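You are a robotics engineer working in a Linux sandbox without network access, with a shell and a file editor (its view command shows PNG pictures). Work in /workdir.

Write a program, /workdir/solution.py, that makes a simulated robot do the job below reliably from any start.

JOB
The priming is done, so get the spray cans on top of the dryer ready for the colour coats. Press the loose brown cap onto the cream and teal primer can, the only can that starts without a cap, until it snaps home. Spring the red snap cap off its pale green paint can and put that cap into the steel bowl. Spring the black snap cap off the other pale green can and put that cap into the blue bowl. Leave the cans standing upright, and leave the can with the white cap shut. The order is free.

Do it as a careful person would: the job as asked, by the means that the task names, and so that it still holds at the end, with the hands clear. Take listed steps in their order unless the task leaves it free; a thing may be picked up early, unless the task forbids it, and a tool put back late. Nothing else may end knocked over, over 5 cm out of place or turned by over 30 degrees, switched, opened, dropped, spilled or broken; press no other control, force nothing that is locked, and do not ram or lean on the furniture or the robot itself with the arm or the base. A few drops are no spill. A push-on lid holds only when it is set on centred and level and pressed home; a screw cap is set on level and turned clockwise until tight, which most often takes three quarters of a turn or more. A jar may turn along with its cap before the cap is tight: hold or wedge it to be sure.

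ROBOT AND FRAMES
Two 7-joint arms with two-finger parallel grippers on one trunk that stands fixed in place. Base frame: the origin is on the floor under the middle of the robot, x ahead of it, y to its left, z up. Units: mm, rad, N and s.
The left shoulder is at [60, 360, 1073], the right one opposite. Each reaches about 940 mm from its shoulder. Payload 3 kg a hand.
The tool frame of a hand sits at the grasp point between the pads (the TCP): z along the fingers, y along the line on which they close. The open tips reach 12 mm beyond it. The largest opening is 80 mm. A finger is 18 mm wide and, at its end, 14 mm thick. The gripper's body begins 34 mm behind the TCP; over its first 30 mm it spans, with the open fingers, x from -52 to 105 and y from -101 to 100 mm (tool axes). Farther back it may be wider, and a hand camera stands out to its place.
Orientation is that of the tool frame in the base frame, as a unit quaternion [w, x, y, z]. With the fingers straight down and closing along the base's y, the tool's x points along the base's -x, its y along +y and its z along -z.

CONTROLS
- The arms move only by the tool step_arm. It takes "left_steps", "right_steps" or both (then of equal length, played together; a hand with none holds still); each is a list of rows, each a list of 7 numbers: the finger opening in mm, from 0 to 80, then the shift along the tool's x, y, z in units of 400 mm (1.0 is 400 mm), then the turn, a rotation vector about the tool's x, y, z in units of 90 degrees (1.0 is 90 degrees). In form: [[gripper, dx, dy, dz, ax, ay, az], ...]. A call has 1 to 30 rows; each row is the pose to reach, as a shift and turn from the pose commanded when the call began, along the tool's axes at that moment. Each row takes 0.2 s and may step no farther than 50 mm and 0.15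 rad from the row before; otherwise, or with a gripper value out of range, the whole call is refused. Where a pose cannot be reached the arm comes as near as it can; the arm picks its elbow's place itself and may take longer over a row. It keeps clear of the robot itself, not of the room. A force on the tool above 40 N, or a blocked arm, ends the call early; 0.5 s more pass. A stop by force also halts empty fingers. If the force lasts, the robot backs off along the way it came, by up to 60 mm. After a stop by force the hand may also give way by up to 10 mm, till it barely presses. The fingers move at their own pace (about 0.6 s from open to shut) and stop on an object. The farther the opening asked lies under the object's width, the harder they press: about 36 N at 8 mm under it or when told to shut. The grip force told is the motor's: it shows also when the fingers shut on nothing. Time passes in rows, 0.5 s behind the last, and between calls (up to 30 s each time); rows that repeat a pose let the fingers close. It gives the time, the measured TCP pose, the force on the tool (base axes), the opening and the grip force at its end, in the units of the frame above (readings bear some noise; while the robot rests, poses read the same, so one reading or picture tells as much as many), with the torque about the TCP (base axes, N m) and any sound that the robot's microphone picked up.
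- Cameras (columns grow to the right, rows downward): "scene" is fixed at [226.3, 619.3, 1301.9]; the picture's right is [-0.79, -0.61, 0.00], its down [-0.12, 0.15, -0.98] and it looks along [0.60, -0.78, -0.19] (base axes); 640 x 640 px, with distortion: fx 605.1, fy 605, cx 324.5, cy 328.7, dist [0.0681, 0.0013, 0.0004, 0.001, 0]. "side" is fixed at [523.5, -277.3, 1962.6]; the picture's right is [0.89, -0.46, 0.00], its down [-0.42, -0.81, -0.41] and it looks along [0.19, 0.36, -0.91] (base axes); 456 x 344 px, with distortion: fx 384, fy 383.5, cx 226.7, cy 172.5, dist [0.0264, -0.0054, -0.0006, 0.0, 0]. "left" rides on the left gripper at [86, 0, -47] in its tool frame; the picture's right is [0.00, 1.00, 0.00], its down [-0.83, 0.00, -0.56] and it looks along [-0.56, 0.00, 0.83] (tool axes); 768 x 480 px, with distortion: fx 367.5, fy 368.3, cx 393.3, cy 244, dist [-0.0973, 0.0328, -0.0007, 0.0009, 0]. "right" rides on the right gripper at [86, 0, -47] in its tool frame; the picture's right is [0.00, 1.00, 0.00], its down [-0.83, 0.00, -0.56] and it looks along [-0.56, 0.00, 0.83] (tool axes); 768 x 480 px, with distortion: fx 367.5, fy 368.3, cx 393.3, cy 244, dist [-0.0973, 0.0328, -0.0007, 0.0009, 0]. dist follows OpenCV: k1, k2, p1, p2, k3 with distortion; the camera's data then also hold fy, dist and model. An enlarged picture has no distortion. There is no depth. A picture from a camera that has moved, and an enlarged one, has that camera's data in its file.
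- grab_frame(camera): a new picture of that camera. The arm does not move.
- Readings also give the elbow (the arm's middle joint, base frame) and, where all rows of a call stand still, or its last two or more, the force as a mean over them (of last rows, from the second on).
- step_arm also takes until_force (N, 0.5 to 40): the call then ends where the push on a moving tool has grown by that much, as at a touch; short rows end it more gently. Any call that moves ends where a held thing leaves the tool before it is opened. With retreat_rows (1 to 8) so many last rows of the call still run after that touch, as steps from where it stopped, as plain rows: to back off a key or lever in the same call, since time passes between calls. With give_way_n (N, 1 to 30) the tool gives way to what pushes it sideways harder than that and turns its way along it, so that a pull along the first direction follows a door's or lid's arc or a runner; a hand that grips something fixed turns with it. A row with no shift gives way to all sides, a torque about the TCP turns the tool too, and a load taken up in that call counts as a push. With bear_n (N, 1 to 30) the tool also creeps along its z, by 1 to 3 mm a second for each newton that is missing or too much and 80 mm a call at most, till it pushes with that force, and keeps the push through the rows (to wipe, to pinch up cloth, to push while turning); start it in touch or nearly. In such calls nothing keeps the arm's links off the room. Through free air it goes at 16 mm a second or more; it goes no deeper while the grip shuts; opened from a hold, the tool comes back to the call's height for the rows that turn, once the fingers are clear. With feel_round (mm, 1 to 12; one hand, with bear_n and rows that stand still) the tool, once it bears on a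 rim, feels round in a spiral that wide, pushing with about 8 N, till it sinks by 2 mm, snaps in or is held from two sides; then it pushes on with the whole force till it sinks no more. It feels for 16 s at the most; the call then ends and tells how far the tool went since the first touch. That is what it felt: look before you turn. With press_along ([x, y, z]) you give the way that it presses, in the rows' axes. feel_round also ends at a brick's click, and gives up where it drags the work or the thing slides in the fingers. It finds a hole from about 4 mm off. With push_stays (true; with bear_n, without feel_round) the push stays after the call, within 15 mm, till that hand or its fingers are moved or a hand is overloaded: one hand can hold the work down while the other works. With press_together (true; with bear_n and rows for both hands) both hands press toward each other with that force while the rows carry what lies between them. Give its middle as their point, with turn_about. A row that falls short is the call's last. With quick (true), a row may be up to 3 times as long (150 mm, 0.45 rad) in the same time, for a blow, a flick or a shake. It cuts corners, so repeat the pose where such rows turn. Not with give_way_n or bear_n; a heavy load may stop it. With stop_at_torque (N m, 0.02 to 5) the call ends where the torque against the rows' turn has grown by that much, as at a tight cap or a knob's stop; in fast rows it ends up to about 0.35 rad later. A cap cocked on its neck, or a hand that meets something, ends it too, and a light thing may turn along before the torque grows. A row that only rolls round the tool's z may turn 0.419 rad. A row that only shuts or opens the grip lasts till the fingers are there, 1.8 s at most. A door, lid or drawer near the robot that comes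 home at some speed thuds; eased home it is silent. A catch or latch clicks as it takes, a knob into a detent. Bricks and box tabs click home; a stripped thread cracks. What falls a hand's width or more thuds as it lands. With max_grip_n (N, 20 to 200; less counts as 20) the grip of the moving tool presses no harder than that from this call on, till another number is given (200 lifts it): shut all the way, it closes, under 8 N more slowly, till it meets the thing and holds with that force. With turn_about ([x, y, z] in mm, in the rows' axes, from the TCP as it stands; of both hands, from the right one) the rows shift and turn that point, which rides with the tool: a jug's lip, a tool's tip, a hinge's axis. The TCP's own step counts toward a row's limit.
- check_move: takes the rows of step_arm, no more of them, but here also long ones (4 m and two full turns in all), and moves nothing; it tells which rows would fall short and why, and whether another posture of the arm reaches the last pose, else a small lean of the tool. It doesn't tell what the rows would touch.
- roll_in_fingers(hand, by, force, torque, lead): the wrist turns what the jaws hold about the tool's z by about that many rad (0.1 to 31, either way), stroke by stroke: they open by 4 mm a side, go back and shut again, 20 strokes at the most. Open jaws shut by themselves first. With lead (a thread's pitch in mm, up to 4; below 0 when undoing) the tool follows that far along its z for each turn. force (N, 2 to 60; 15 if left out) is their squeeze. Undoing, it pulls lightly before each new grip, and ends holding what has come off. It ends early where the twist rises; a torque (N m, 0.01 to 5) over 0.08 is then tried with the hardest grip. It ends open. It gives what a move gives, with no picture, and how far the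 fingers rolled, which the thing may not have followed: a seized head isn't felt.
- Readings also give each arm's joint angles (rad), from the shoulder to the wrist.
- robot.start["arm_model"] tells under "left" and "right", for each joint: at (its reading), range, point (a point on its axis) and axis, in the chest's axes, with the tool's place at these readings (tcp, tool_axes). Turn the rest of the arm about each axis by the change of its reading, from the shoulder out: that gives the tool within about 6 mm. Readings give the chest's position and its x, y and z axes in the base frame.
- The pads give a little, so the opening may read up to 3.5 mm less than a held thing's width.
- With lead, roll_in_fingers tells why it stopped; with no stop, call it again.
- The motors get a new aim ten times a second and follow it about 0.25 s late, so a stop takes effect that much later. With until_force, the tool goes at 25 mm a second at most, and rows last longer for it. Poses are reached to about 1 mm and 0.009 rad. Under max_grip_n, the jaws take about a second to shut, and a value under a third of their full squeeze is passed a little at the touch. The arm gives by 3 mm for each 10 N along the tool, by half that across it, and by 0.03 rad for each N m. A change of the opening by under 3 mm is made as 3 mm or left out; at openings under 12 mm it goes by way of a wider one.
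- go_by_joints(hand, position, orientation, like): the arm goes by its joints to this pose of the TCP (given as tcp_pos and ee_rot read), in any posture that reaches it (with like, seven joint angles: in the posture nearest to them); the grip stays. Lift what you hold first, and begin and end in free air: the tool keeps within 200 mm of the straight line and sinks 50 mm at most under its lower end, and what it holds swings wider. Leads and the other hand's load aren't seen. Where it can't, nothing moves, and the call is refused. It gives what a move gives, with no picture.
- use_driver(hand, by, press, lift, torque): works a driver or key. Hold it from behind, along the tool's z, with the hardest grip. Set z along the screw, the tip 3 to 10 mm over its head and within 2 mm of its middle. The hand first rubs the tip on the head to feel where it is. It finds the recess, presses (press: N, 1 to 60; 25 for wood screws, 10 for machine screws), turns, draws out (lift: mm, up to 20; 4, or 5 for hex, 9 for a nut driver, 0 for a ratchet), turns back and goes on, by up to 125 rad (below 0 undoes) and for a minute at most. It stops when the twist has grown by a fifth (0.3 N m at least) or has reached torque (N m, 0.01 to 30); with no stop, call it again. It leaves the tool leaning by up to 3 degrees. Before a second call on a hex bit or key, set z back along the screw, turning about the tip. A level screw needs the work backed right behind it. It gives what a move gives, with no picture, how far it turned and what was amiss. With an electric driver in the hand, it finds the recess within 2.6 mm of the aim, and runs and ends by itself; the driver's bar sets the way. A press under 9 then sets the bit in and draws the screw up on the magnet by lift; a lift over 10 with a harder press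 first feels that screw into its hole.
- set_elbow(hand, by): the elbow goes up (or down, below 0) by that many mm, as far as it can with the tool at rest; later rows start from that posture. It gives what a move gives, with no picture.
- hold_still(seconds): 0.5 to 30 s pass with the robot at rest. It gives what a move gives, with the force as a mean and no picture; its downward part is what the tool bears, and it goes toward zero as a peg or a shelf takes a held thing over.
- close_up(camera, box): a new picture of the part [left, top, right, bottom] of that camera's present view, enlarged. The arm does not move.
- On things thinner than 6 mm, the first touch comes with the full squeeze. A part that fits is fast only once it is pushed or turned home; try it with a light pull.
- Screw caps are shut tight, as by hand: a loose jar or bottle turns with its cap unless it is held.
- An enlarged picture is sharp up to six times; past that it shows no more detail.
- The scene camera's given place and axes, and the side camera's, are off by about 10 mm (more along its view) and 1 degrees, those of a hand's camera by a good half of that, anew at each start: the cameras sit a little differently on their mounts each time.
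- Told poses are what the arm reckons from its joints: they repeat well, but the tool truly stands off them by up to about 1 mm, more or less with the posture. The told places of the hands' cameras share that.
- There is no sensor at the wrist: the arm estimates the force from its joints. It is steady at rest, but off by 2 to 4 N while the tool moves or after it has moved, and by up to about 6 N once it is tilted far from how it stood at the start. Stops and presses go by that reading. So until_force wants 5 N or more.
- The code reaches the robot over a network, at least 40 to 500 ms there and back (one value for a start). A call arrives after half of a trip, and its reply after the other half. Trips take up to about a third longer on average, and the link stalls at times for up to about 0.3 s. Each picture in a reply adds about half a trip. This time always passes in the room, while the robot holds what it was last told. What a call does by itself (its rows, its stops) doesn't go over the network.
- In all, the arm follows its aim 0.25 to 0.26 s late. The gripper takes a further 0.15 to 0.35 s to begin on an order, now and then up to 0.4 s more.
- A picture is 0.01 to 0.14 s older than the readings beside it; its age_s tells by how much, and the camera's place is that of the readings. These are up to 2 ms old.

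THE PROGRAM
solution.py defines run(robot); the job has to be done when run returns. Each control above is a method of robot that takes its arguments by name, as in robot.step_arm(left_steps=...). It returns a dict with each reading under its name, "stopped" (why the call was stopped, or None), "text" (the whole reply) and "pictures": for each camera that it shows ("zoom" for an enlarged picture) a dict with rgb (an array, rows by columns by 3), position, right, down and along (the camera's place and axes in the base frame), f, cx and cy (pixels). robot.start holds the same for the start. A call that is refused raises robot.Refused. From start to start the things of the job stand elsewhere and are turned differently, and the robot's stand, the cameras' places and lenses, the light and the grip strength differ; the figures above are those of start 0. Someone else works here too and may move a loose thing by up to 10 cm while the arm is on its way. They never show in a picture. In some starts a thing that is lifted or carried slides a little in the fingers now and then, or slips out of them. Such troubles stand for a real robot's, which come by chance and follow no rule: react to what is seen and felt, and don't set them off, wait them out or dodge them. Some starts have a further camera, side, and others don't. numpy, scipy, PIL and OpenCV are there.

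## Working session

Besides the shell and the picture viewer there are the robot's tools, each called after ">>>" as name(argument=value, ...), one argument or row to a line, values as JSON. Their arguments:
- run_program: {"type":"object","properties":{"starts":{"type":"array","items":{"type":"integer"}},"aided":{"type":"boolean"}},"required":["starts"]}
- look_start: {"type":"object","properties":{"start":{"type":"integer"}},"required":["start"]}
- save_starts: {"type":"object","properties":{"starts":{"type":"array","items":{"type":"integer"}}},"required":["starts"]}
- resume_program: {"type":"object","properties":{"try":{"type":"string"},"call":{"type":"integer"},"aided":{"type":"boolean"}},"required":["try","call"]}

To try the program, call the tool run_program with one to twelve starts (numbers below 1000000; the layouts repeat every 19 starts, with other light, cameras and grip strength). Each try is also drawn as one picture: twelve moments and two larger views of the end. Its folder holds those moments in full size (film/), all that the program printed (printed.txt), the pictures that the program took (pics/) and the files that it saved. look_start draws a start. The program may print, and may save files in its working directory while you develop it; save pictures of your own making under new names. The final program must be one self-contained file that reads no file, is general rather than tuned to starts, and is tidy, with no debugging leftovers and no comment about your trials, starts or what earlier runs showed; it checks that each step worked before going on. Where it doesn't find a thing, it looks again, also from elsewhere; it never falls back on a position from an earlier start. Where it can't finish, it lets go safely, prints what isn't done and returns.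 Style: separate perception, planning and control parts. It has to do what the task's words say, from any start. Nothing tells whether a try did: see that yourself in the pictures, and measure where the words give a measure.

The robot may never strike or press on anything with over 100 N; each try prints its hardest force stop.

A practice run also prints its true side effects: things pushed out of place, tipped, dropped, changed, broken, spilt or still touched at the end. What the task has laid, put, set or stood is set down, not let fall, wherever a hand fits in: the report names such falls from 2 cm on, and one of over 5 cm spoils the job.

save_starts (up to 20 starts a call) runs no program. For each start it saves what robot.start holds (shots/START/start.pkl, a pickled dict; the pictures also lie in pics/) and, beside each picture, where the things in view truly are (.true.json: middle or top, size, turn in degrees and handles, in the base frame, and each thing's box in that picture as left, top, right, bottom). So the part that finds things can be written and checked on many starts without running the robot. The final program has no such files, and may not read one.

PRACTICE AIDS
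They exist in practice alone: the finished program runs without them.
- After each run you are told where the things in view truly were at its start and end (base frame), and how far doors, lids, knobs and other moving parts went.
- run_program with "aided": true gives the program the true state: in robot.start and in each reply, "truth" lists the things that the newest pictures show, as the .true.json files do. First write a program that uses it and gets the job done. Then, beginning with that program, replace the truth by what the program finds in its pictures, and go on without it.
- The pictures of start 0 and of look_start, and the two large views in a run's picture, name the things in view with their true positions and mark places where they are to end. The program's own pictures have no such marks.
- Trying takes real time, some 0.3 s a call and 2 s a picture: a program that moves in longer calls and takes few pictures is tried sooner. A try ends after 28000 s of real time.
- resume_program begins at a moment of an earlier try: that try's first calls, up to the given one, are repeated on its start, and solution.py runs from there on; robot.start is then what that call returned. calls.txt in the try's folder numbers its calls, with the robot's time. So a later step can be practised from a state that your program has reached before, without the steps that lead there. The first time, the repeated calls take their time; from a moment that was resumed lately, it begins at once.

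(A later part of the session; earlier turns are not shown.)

```bash
cd /workdir; cut -c1-150 runs/011_start0/log.txt | sed -n '36,140p;190,205p'
```

```text
36 66.2 step_arm right [666.2, -0.5, 1001.3] F [-2.4, -0.2, 5.9] w 64.9 36.0   
37 69.1 go_by_joints left [560.9, 114.9, 1331.4] F [0.8, -0.4, -1.3] w 80.1 0.0 0.01  
38 70.9 go_by_joints left [665.9, -1.2, 1178.9] F [0.2, 0.5, -1.6] w 80.1 0.0 0.03  
39 70.9 grab_frame left [665.9, -1.2, 1178.9] F [0.2, 0.5, -1.6] w 80.1 0.0   [('primer can', [874.0, 192.0, 1007.0], 0), ('red paint can', [695.0, -2
40 70.9 grab_frame right [665.9, -0.5, 1001.2] F [-3.1, 0.6, 5.7] w 64.9 35.2   [('primer can', [874.0, 192.0, 1007.0], 0), ('red paint can', [695.0, 
41 74.2 step_arm left [669.1, -1.5, 1161.6] F [0.7, 0.1, 0.1] w 80.1 0.0   
42 74.2 grab_frame left [669.1, -1.5, 1161.6] F [0.7, 0.1, 0.1] w 80.1 0.0   [('primer can', [874.0, 192.0, 1007.0], 0), ('red paint can', [695.0, -21
43 76.0 step_arm left [669.0, -1.5, 1163.0] F [0.4, -0.1, -0.6] w 80.1 0.0   
44 79.6 step_arm left [669.1, -0.5, 1095.8] F [-0.4, -0.9, -1.4] w 80.1 0.1   
45 82.1 step_arm left [669.2, -0.6, 1095.8] F [-2.1, -2.7, -1.8] w 63.9 35.8   
46 83.6 step_arm left [669.4, -0.6, 1095.9] F [-0.7, -1.5, -9.9] w 63.9 35.6   
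47 85.1 step_arm left [669.6, -0.5, 1098.4] F [-0.8, -2.2, -15.1] w 63.9 35.7   
48 86.5 step_arm left [669.9, -1.0, 1100.7] F [-0.3, -2.0, -20.5] w 63.9 36.0   
49 88.0 step_arm left [669.7, -0.4, 1111.2] F [0.3, -1.0, -1.8] w 63.9 35.9  ['heard: pop'] 
50 90.0 step_arm left [669.6, -1.0, 1161.6] F [-0.3, 0.5, -1.8] w 63.9 36.3   
51 92.4 step_arm left [673.0, 9.9, 1246.9] F [0.6, -0.2, -2.1] w 63.9 35.9   
52 94.5 step_arm right [666.1, -0.4, 1000.9] F [-0.6, 0.1, 2.5] w 79.7 0.1   
53 97.3 step_arm right [581.9, 32.5, 999.3] F [-1.3, -1.6, 1.7] w 79.7 0.1   
54 99.2 go_by_joints left [696.5, 213.0, 1216.1] F [-0.1, -1.8, -0.4] w 63.9 36.1 0.03  
55 101.2 step_arm right [527.2, 9.8, 1033.7] F [-0.4, -0.4, 1.1] w 79.7 0.0   
56 103.5 go_by_joints right [473.6, -88.4, 1013.7] F [-0.9, 1.3, 2.7] w 79.7 0.0 0.02  
57 106.3 go_by_joints right [454.3, -203.3, 1348.4] F [-0.9, -1.0, 2.4] w 79.7 0.1 0.02  
58 108.1 go_by_joints right [436.4, -275.1, 1352.6] F [-0.2, 1.5, 1.1] w 79.7 0.0   
59 109.8 go_by_joints right [411.3, -310.9, 1413.5] F [-0.4, -0.5, -0.3] w 79.7 0.1   
60 111.8 go_by_joints left [727.8, 154.4, 1259.3] F [1.0, 0.2, -2.4] w 63.9 36.0 0.04  
61 114.0 go_by_joints left [754.7, 93.5, 1226.0] F [-0.4, 0.1, -2.8] w 63.9 36.8   
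62 114.0 grab_frame left [754.7, 93.5, 1226.0] F [-0.4, 0.1, -2.8] w 63.9 36.8   [('primer can', [874.0, 192.0, 1007.0], 0), ('red paint can', [695.0,
63 114.0 grab_frame right [411.3, -310.6, 1413.7] F [-0.8, -0.2, 0.2] w 79.7 0.1   [('primer can', [874.0, 192.0, 1007.0], 0), ('red paint can', [695.
64 119.4 step_arm left [831.6, 16.7, 1030.6] F [0.0, 0.9, -2.9] w 63.9 35.7   
65 119.4 grab_frame left [831.6, 16.7, 1030.6] F [0.0, 0.9, -2.9] w 63.9 35.7   [('primer can', [874.0, 192.0, 1007.0], 0), ('red paint can', [695.0, 
66 121.2 step_arm left [830.6, 15.4, 1031.5] F [-1.1, 1.1, -2.8] w 63.9 36.1   
67 124.8 step_arm left [831.1, 15.4, 965.6] F [0.6, 0.2, -1.3] w 63.9 36.5   
68 127.5 step_arm left [831.3, 15.4, 954.4] F [-0.1, -0.4, 2.6] w 63.9 36.0   
69 129.9 step_arm left [831.3, 15.6, 952.7] F [0.3, 0.3, -3.0] w 80.1 0.0   
70 132.3 step_arm left [830.5, 15.4, 1030.1] F [0.9, -0.6, -3.8] w 80.1 0.1   
71 136.1 step_arm left [754.7, 103.5, 1177.7] F [0.5, -1.1, -3.3] w 80.1 0.1   
72 138.6 go_by_joints left [604.2, 105.1, 1274.5] F [1.4, -0.3, -0.8] w 80.1 0.2 0.06  
73 140.7 go_by_joints left [409.6, 225.2, 1414.3] F [0.8, -1.1, -1.3] w 80.1 0.1   
74 140.7 grab_frame left [409.6, 225.2, 1414.3] F [0.8, -1.1, -1.3] w 80.1 0.1   [('primer can', [874.0, 192.0, 1007.0], 0), ('red paint can', [695.0,
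75 140.7 grab_frame right [410.9, -310.1, 1413.7] F [-0.8, -0.3, 0.0] w 79.7 0.1   [('primer can', [874.0, 192.0, 1007.0], 0), ('red paint can', [695.
76 149.8 go_by_joints right [428.4, -194.5, 1223.9] F [-0.6, 0.7, 2.3] w 79.7 0.1 0.01  
77 151.7 go_by_joints right [486.7, -214.4, 1156.5] F [-2.4, -0.7, 3.0] w 79.7 0.1 0.01  
78 153.6 go_by_joints right [516.7, -159.9, 1083.2] F [-2.2, -1.3, 3.9] w 79.7 0.2   
79 153.6 grab_frame left [409.9, 224.8, 1414.4] F [-0.5, -0.9, 0.1] w 80.1 0.1   [('primer can', [874.0, 192.0, 1007.0], 0), ('red paint can', [695.0,
80 153.6 grab_frame right [516.7, -159.9, 1083.2] F [-2.2, -1.3, 3.9] w 79.7 0.2   [('primer can', [874.0, 192.0, 1007.0], 0), ('red paint can', [695.
81 157.4 step_arm right [616.9, -164.7, 1057.1] F [-2.9, -0.6, 3.6] w 79.7 0.2   
82 157.4 grab_frame right [616.9, -164.7, 1057.1] F [-2.9, -0.6, 3.6] w 79.7 0.2   [('primer can', [874.0, 192.0, 1007.0], 0), ('red paint can', [695.
83 159.2 step_arm right [617.0, -164.9, 1057.2] F [-2.2, -0.8, 3.0] w 79.7 0.0   
84 163.6 step_arm right [692.3, -214.0, 1056.5] F [-2.1, 1.7, 2.3] w 79.7 0.1   
85 165.9 step_arm right [692.3, -213.6, 1056.6] F [-1.7, 1.8, 2.2] w 64.3 36.1   
86 167.4 step_arm right [692.2, -213.8, 1064.0] F [-2.4, 0.8, -2.2] w 64.3 36.0   
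87 171.1 step_arm right [644.9, -273.6, 1064.8] F [-2.0, -0.6, -1.4] w 64.3 36.2   
88 173.6 step_arm right [645.1, -273.0, 1056.7] F [-2.1, -0.4, 1.1] w 64.3 36.3  ["stopped in row 6 (right hand): the force on the tool changed by as 
89 175.8 step_arm right [645.1, -273.0, 1056.6] F [-2.1, -0.4, 3.2] w 80.1 0.1   
90 178.7 step_arm right [569.8, -224.1, 1056.9] F [-0.2, -1.4, 3.2] w 80.1 0.1   
91 180.5 step_arm right [524.5, -215.0, 1080.7] F [0.0, -0.8, 2.7] w 80.1 0.0   
92 182.8 go_by_joints right [480.8, -304.1, 1081.1] F [0.0, 0.2, 2.5] w 80.1 0.0 0.03  
93 184.5 go_by_joints right [476.9, -332.2, 1173.8] F [0.0, 0.0, 0.7] w 80.1 0.0 0.01  
94 186.2 go_by_joints right [455.6, -328.1, 1276.6] F [-0.4, 0.5, 0.3] w 80.1 0.0   
95 187.8 go_by_joints right [410.7, -311.4, 1414.8] F [0.2, 0.2, -0.1] w 80.1 0.0   
96 191.3 go_by_joints left [354.8, -43.3, 1085.3] F [0.5, -0.9, 2.0] w 80.1 0.0 0.02  
97 193.2 go_by_joints left [464.5, -81.8, 1079.2] F [-0.5, -1.0, 0.7] w 80.1 0.1 0.01  
98 195.1 go_by_joints left [527.2, -152.1, 1063.3] F [0.5, -0.6, -0.4] w 80.1 0.1 0.01  
99 196.9 go_by_joints left [534.1, -235.0, 1015.2] F [0.8, -0.8, -4.2] w 80.1 0.0 0.01  
100 196.9 grab_frame left [534.1, -235.0, 1015.2] F [0.8, -0.8, -4.2] w 80.1 0.0   [('primer can', [874.0, 192.0, 1007.0], 0), ('red paint can', [648.
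101 196.9 grab_frame right [410.7, -311.5, 1414.7] F [-0.6, 0.4, 0.7] w 80.1 0.1   [('primer can', [874.0, 192.0, 1007.0], 0), ('red paint can', [648.
102 199.7 step_arm left [558.7, -247.1, 995.9] F [1.7, -0.6, -3.8] w 80.1 0.1   
103 199.7 grab_frame left [558.7, -247.1, 995.9] F [1.7, -0.6, -3.8] w 80.1 0.1   [('primer can', [874.0, 192.0, 1007.0], 0), ('red paint can', [648.0
104 201.5 step_arm left [558.7, -247.1, 995.9] F [1.7, -0.6, -3.8] w 80.1 0.0   
105 206.2 step_arm left [645.1, -273.5, 995.6] F [-0.3, 0.7, -2.2] w 80.1 0.2   
106 208.7 step_arm left [645.5, -273.1, 995.7] F [-1.1, 0.3, -2.7] w 65.5 36.2   
107 210.9 go_by_joints right [504.3, -308.2, 1350.4] F [-1.9, 0.4, 2.1] w 80.1 0.0 0.01  
108 212.9 go_by_joints right [584.4, -298.8, 1276.1] F [-1.6, 0.6, 1.9] w 80.1 0.0 0.01  
109 215.0 go_by_joints right [647.9, -274.4, 1193.6] F [-1.1, 0.1, 2.4] w 80.1 0.1 0.07  
110 215.0 grab_frame left [645.3, -273.2, 995.7] F [0.1, -0.7, -2.9] w 65.5 35.7   [('primer can', [874.0, 192.0, 1007.0], 0), ('red paint can', [648.
111 215.0 grab_frame right [647.9, -274.4, 1193.6] F [-1.1, 0.1, 2.4] w 80.1 0.1   [('primer can', [874.0, 192.0, 1007.0], 0), ('red paint can', [647.
112 217.4 step_arm right [647.2, -273.8, 1194.2] F [0.2, -0.2, 1.6] w 80.1 0.0   
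113 217.4 grab_frame right [647.2, -273.8, 1194.2] F [0.2, -0.2, 1.6] w 80.1 0.0   [('primer can', [874.0, 192.0, 1007.0], 0), ('red paint can', [647.
114 219.1 step_arm right [647.1, -273.6, 1194.3] F [-0.2, -0.2, 2.4] w 80.1 0.0   
115 222.8 step_arm right [646.2, -274.1, 1127.6] F [-1.0, 0.0, 2.0] w 80.1 0.1   
116 225.2 step_arm right [647.0, -274.4, 1128.2] F [0.3, 1.1, 2.1] w 62.7 35.8   
117 226.7 step_arm right [646.7, -274.7, 1129.3] F [0.6, 1.0, -4.3] w 62.7 35.9   
118 228.1 step_arm right [647.3, -274.9, 1132.7] F [-0.1, 1.2, -11.3] w 62.7 36.0   
119 230.4 step_arm right [646.6, -274.4, 1139.4] F [-0.9, 1.1, 1.9] w 62.7 35.6  ['heard: pop'] 
120 232.4 step_arm right [646.5, -274.8, 1193.4] F [-0.9, -0.4, 0.0] w 62.7 36.0   
121 234.8 step_arm right [638.0, -284.8, 1278.0] F [-1.0, 0.4, 1.0] w 62.7 36.6   
122 236.9 step_arm left [645.1, -273.0, 996.0] F [1.5, -0.2, -3.5] w 80.1 0.1   
123 239.8 step_arm left [559.2, -246.6, 996.0] F [1.1, 0.4, -3.1] w 80.1 0.1   
124 241.8 go_by_joints right [687.5, -93.2, 1233.2] F [-1.0, -1.0, 1.5] w 62.2 33.6 0.01  
125 243.5 step_arm left [533.9, -238.3, 1039.0] F [1.1, -2.1, -4.6] w 80.1 0.0   
126 246.1 go_by_joints left [530.8, -172.0, 1078.1] F [0.6, -2.1, -1.6] w 80.1 0.1 0.02  
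127 247.9 go_by_joints left [509.4, -23.2, 1094.9] F [0.1, -4.0, 0.5] w 80.1 0.0 0.01  
128 249.9 go_by_joints left [395.1, 118.6, 1252.1] F [0.7, -2.2, 0.8] w 80.1 0.0 0.01  
129 251.6 go_by_joints left [408.9, 173.3, 1305.1] F [-0.2, -0.8, -0.3] w 80.1 0.0 0.02  
130 253.3 go_by_joints left [410.1, 224.8, 1414.6] F [0.1, -0.9, -1.1] w 80.1 0.1   
131 256.1 go_by_joints right [794.8, -168.6, 1226.8] F [-1.7, -0.1, 0.9] w 62.1 33.4   
132 258.2 go_by_joints right [863.6, -226.6, 1228.3] F [-1.2, 0.2, 0.5] w 60.4 35.8 0.03  
133 258.2 grab_frame left [410.2, 224.7, 1414.1] F [-1.4, 0.2, -0.7] w 80.1 0.1   [('primer can', [874.0, 192.0, 1007.0], 0), ('red paint can', [647.0
134 258.2 grab_frame right [863.6, -226.6, 1228.3] F [-1.2, 0.2, 0.5] w 60.4 35.8   [('primer can', [874.0, 192.0, 1007.0], 0), ('red paint can', [647
135 263.6 step_arm right [938.3, -229.0, 1025.5] F [-0.8, 0.2, 0.8] w 60.4 35.2   
136 263.6 grab_frame right [938.3, -229.0, 1025.5] F [-0.8, 0.2, 0.8] w 60.4 35.2   [('primer can', [874.0, 192.0, 1007.0], 0), ('red paint can', [647
137 265.5 step_arm right [939.5, -230.4, 1025.3] F [-0.4, 1.7, 1.2] w 60.4 35.5   
138 269.1 step_arm right [939.5, -229.2, 959.5] F [0.0, 0.6, 1.8] w 60.4 35.5   
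139 272.6 step_arm right [938.8, -230.3, 950.1] F [-0.2, 0.1, 2.7] w 60.2 34.9  ["stopped in row 10 (right hand): the force on the tool changed by as 
140 274.4 hold_still right [938.9, -230.4, 950.2] F [0.0, -0.1, 2.3] w 60.2 35.1   
190 372.2 step_arm left [873.4, 192.1, 1102.2] F [0.7, -1.7, 1.8] w 61.9 35.6   
191 373.5 step_arm left [874.1, 192.5, 1099.2] F [-0.3, -2.9, 0.9] w 61.9 35.8   
192 374.7 step_arm left [874.0, 192.5, 1099.0] F [-0.2, -2.5, 4.7] w 61.9 35.3   
193 375.9 step_arm left [873.8, 192.3, 1098.9] F [0.2, -2.3, 8.6] w 61.9 36.0   
194 377.3 step_arm left [873.4, 192.0, 1098.8] F [0.4, -2.1, 12.6] w 61.9 35.6   
195 378.8 step_arm left [873.6, 191.8, 1098.7] F [-0.8, -2.3, 16.4] w 61.9 35.6   
196 380.3 step_arm left [873.5, 192.4, 1097.6] F [2.9, -1.8, 20.3] w 61.9 35.5  ['heard: snap'] 
197 381.9 step_arm left [873.7, 192.4, 1097.6] F [-0.4, -2.9, 4.8] w 61.9 35.7   
198 384.6 step_arm left [873.7, 192.3, 1097.6] F [-0.2, -3.2, 1.1] w 79.7 0.0   
199 386.9 step_arm left [874.2, 192.4, 1160.8] F [0.6, -2.1, -0.5] w 79.7 0.1   
200 388.4 step_arm left [857.1, 176.7, 1186.7] F [-1.3, -2.5, 0.9] w 79.7 0.0   
201 390.6 go_by_joints left [735.6, 194.8, 1312.7] F [-0.2, -0.9, -0.3] w 79.7 0.1   
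202 392.5 go_by_joints left [579.4, 212.3, 1389.4] F [1.0, -1.6, -0.3] w 79.7 0.1 0.01  
203 394.5 go_by_joints left [409.8, 225.3, 1414.1] F [1.0, -1.1, -0.8] w 79.7 0.0   
204 394.5 grab_frame left [409.8, 225.3, 1414.1] F [1.0, -1.1, -0.8] w 79.7 0.0   [('primer can', [874.0, 192.0, 1007.0], 0), ('red paint can', [695.0
205 394.5 grab_frame right [410.3, -311.0, 1414.2] F [0.2, -0.2, 0.4] w 80.1 0.1   [('primer can', [874.0, 192.0, 1007.0], 0), ('red paint can', [695.
```

View /workdir/runs/011_start0/film.png

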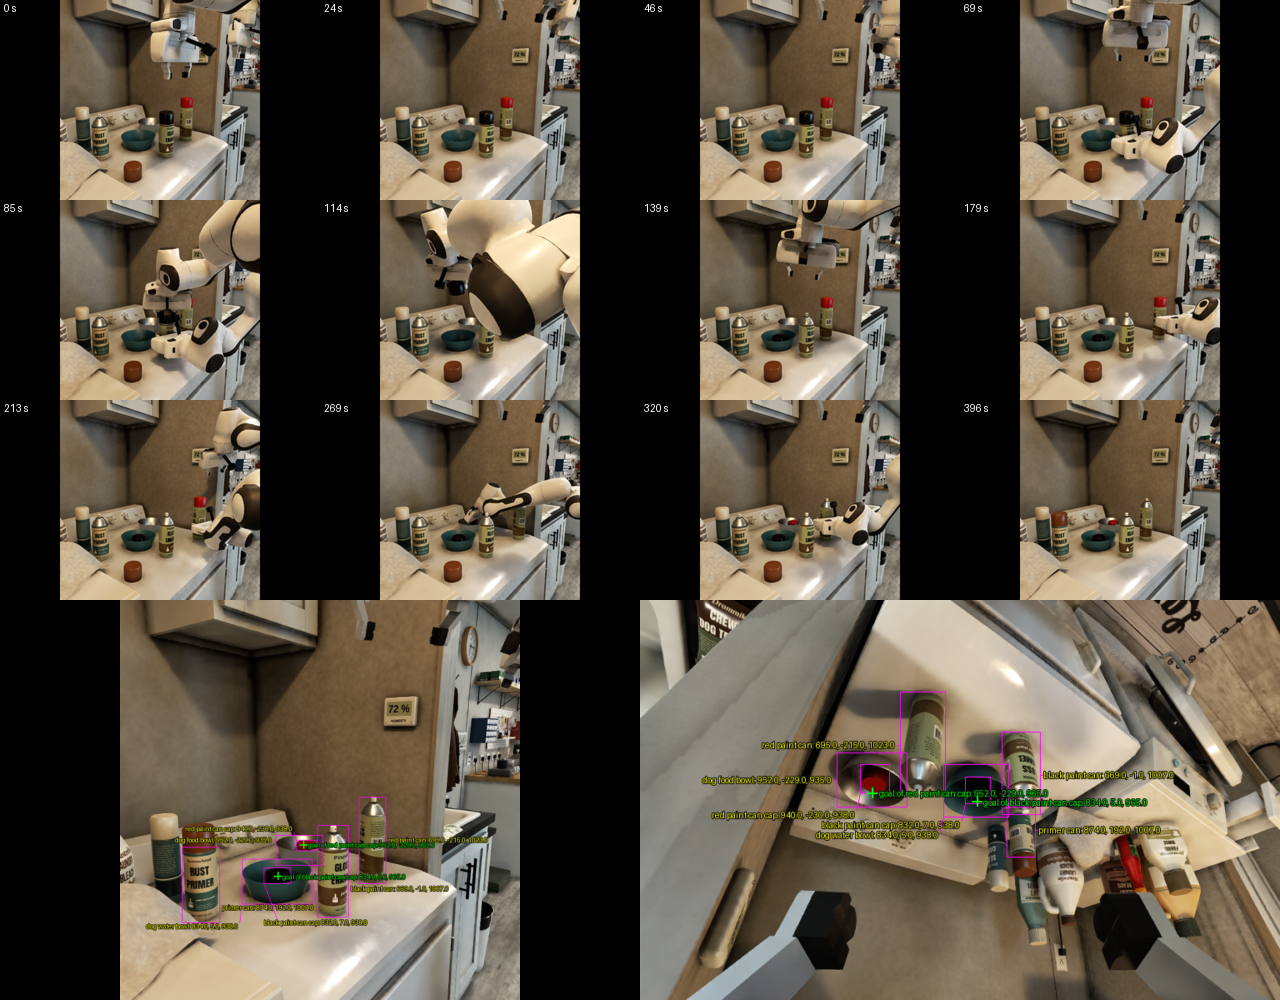

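```bash
cd /workdir && cat dev/mk.sh && wc -l dev/src/*.py dev/*.py && cat dev/src/a_head.py
```

```text
#!/bin/bash
cd /workdir; S=dev/src
case $1 in
 truth) cat $S/a_head.py $S/c_plan.py $S/d_ctrl.py dev/xeyes.py $S/e_job.py dev/xlog.py > solution.py;;
 log) cat $S/a_head.py $S/b_see.py $S/c_plan.py $S/d_ctrl.py $S/e_job.py dev/xlog.py > solution.py;;
 final) cat $S/a_head.py $S/b_see.py $S/c_plan.py $S/d_ctrl.py $S/e_job.py > solution.py;;
esac
python -c "import ast;ast.parse(open('/workdir/solution.py').read())"; wc -l solution.py
  157 dev/src/a_head.py
  680 dev/src/c_plan.py
  121 dev/src/d_ctrl.py
  290 dev/src/e_job.py
   35 dev/cam.py
   21 dev/draw.py
   61 dev/feas.py
   50 dev/kin.py
   14 dev/mont.py
   12 dev/off.py
   11 dev/summ.py
   10 dev/t1.py
   39 dev/tplan.py
   38 dev/xeyes.py
   22 dev/xjob.py
   39 dev/xlib.py
   31 dev/xlog.py
   13 dev/xmini.py
 1644 total
"""Caps the primer can, springs the caps off the two paint cans and puts them into their bowls.

Parts: what is known of the things, geometry, perception, planning, control, and the job itself.
Lengths are in mm and angles in rad, in the robot's base frame unless said otherwise.
"""
from dataclasses import dataclass, field, replace

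import cv2
import numpy as np
from scipy.optimize import least_squares
from scipy.spatial.transform import Rotation

# ======================================================================================
# The things and the room
# ======================================================================================

TOP = 910.0                                    # height of the dryer's top
CAN_RADIUS, CAP_RADIUS, CAP_HEIGHT = 33.0, 32.5, 48.0
BOWL_RADIUS, BOWL_FOOT, BOWL_FLOOR = 85.0, 62.0, 5.0
SHOULDER = {"primer": 150.0, "red": 182.0, "black": 150.0, "white": 157.0}  # where a cap's rim sits
BOWL_HEIGHT = {"steel": 51.0, "blue": 56.0}
BOWL_FOR = {"red": "steel", "black": "blue"}

# Boxes (x from, to, y from, to, z from, to) in the dryer's frame, which has its origin under the
# front right corner of the top.
DRYER_DEPTH, DRYER_WIDTH = 610.0, 655.0
FURNITURE = np.array([
    (0, 900, 0, 655, 0, TOP),                  # dryer
    (618, 900, 0, 655, 0, 960),                # its console, foot
    (632, 900, 0, 655, 0, 1022),               # its console, head
    (602, 900, 70, 340, 935, 995),             # the console's knobs
    (100, 900, -600, -20, 0, 2500),            # side wall
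    (150, 300, -30, 5, 1280, 1420),            # hygrometer on that wall
    (450, 900, -30, 770, 1480, 2500),          # wall cabinet
    (-60, 900, 680, 1400, 0, 970),             # washer
    (70, 900, 810, 1400, 0, 1270),             # bottles on the washer, front
    (320, 900, 668, 1400, 0, 1260),            # bottles on the washer, back
    (160, 370, 690, 970, 0, 1065),             # heap of cloth on the washer
    (220, 330, 610, 700, 930, 985),            # its corner that hangs over the dryer
], float)
CAN_LAYER = np.array([(90, 610, 0, 655, 0, TOP + 230)], float)     # wherever a can might stand
FLAT_AREA = np.array([(135, 60), (560, 590)], float)               # where things may be set down


class Trouble(Exception):
    """A step could not be done or did not work."""


@dataclass
class Dryer:
    """Where the dryer stands: the front right corner of its top, and its turn."""
    corner: np.ndarray
    yaw: float

    def to_own(self, points):
        return (points - [*self.corner, 0.0]) @ rot_z(self.yaw)

    def to_base(self, points):
        return points @ rot_z(self.yaw).T + [*self.corner, 0.0]


@dataclass
class Cap:
    """A cap's middle, and its axis, which points to the closed end."""
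    middle: np.ndarray
    axis: np.ndarray

    def seen_from(self, place, axes):
        return Cap((self.middle - place) @ axes, self.axis @ axes)

    def carried_by(self, place, axes):
        return Cap(place + axes @ self.middle, axes @ self.axis)

    @property
    def tilt(self):
        """Of a cap in a tool's frame: the tool's tilt at which the cap is upright."""
        return np.arctan2(self.axis[0], -self.axis[2])


@dataclass
class World:
    """What is believed about the things on the dryer. Caps go by the names of their cans."""
    dryer: Dryer
    cans: dict = field(default_factory=dict)       # name -> xy
    bowls: dict = field(default_factory=dict)      # name -> xy
    caps: dict = field(default_factory=dict)       # name -> Cap, for those that lie loose
    capped: set = field(default_factory=lambda: {"red", "black", "white"})

    def without(self, cans=(), caps=()):
        return World(self.dryer, {n: p for n, p in self.cans.items() if n not in cans}, dict(self.bowls),
                     {n: c for n, c in self.caps.items() if n not in caps}, self.capped - set(caps))

    def moved(self, cans):
        return replace(self, cans={**self.cans, **cans})

    def seat(self, name):
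        """A cap as it sits on its can."""
        return Cap(above(self.cans[name], SHOULDER[name] + CAP_HEIGHT / 2), UP)

    def cap(self, name):
        return self.seat(name) if name in self.capped else self.caps[name]

    def is_in_bowl(self, name):
        return name in self.caps and norm(self.caps[name].middle[:2] - self.bowls[BOWL_FOR[name]]) < BOWL_FOOT


# ======================================================================================
# Geometry
# ======================================================================================

UP = np.array([0.0, 0.0, 1.0])


def _matrices(angle, entries):
    angle = np.asarray(angle, float)
    cells = entries(np.cos(angle), np.sin(angle), np.ones_like(angle), np.zeros_like(angle))
    return np.stack(cells, -1).reshape(angle.shape + (3, 3))


def rot_x(angle):
    return _matrices(angle, lambda c, s, one, nil: [one, nil, nil, nil, c, -s, nil, s, c])


def rot_y(angle):
    return _matrices(angle, lambda c, s, one, nil: [c, nil, s, nil, one, nil, -s, nil, c])


def rot_z(angle):
    return _matrices(angle, lambda c, s, one, nil: [c, -s, nil, s, c, nil, nil, nil, one])


def turn(rotations, vectors):
    return np.einsum("...ij,...j->...i", rotations, vectors)


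def wrap(angle, low=-np.pi):
    return (angle - low) % (2 * np.pi) + low


def heading(angle):
    return np.stack([np.cos(angle), np.sin(angle), np.zeros_like(angle)], -1)


def above(xy, height):
    """The point that high over the dryer's top."""
    return np.array([xy[0], xy[1], TOP + height])


def tool_axes(yaw, tilt):
    """Fingers down and the camera towards yaw; then the fingers swung towards yaw by tilt."""
    return rot_z(yaw) @ rot_y(-np.asarray(tilt)) @ np.diag([1.0, -1.0, -1.0])


def norm(vectors):
    return np.sqrt(np.einsum("...i,...i->...", vectors, vectors))
```

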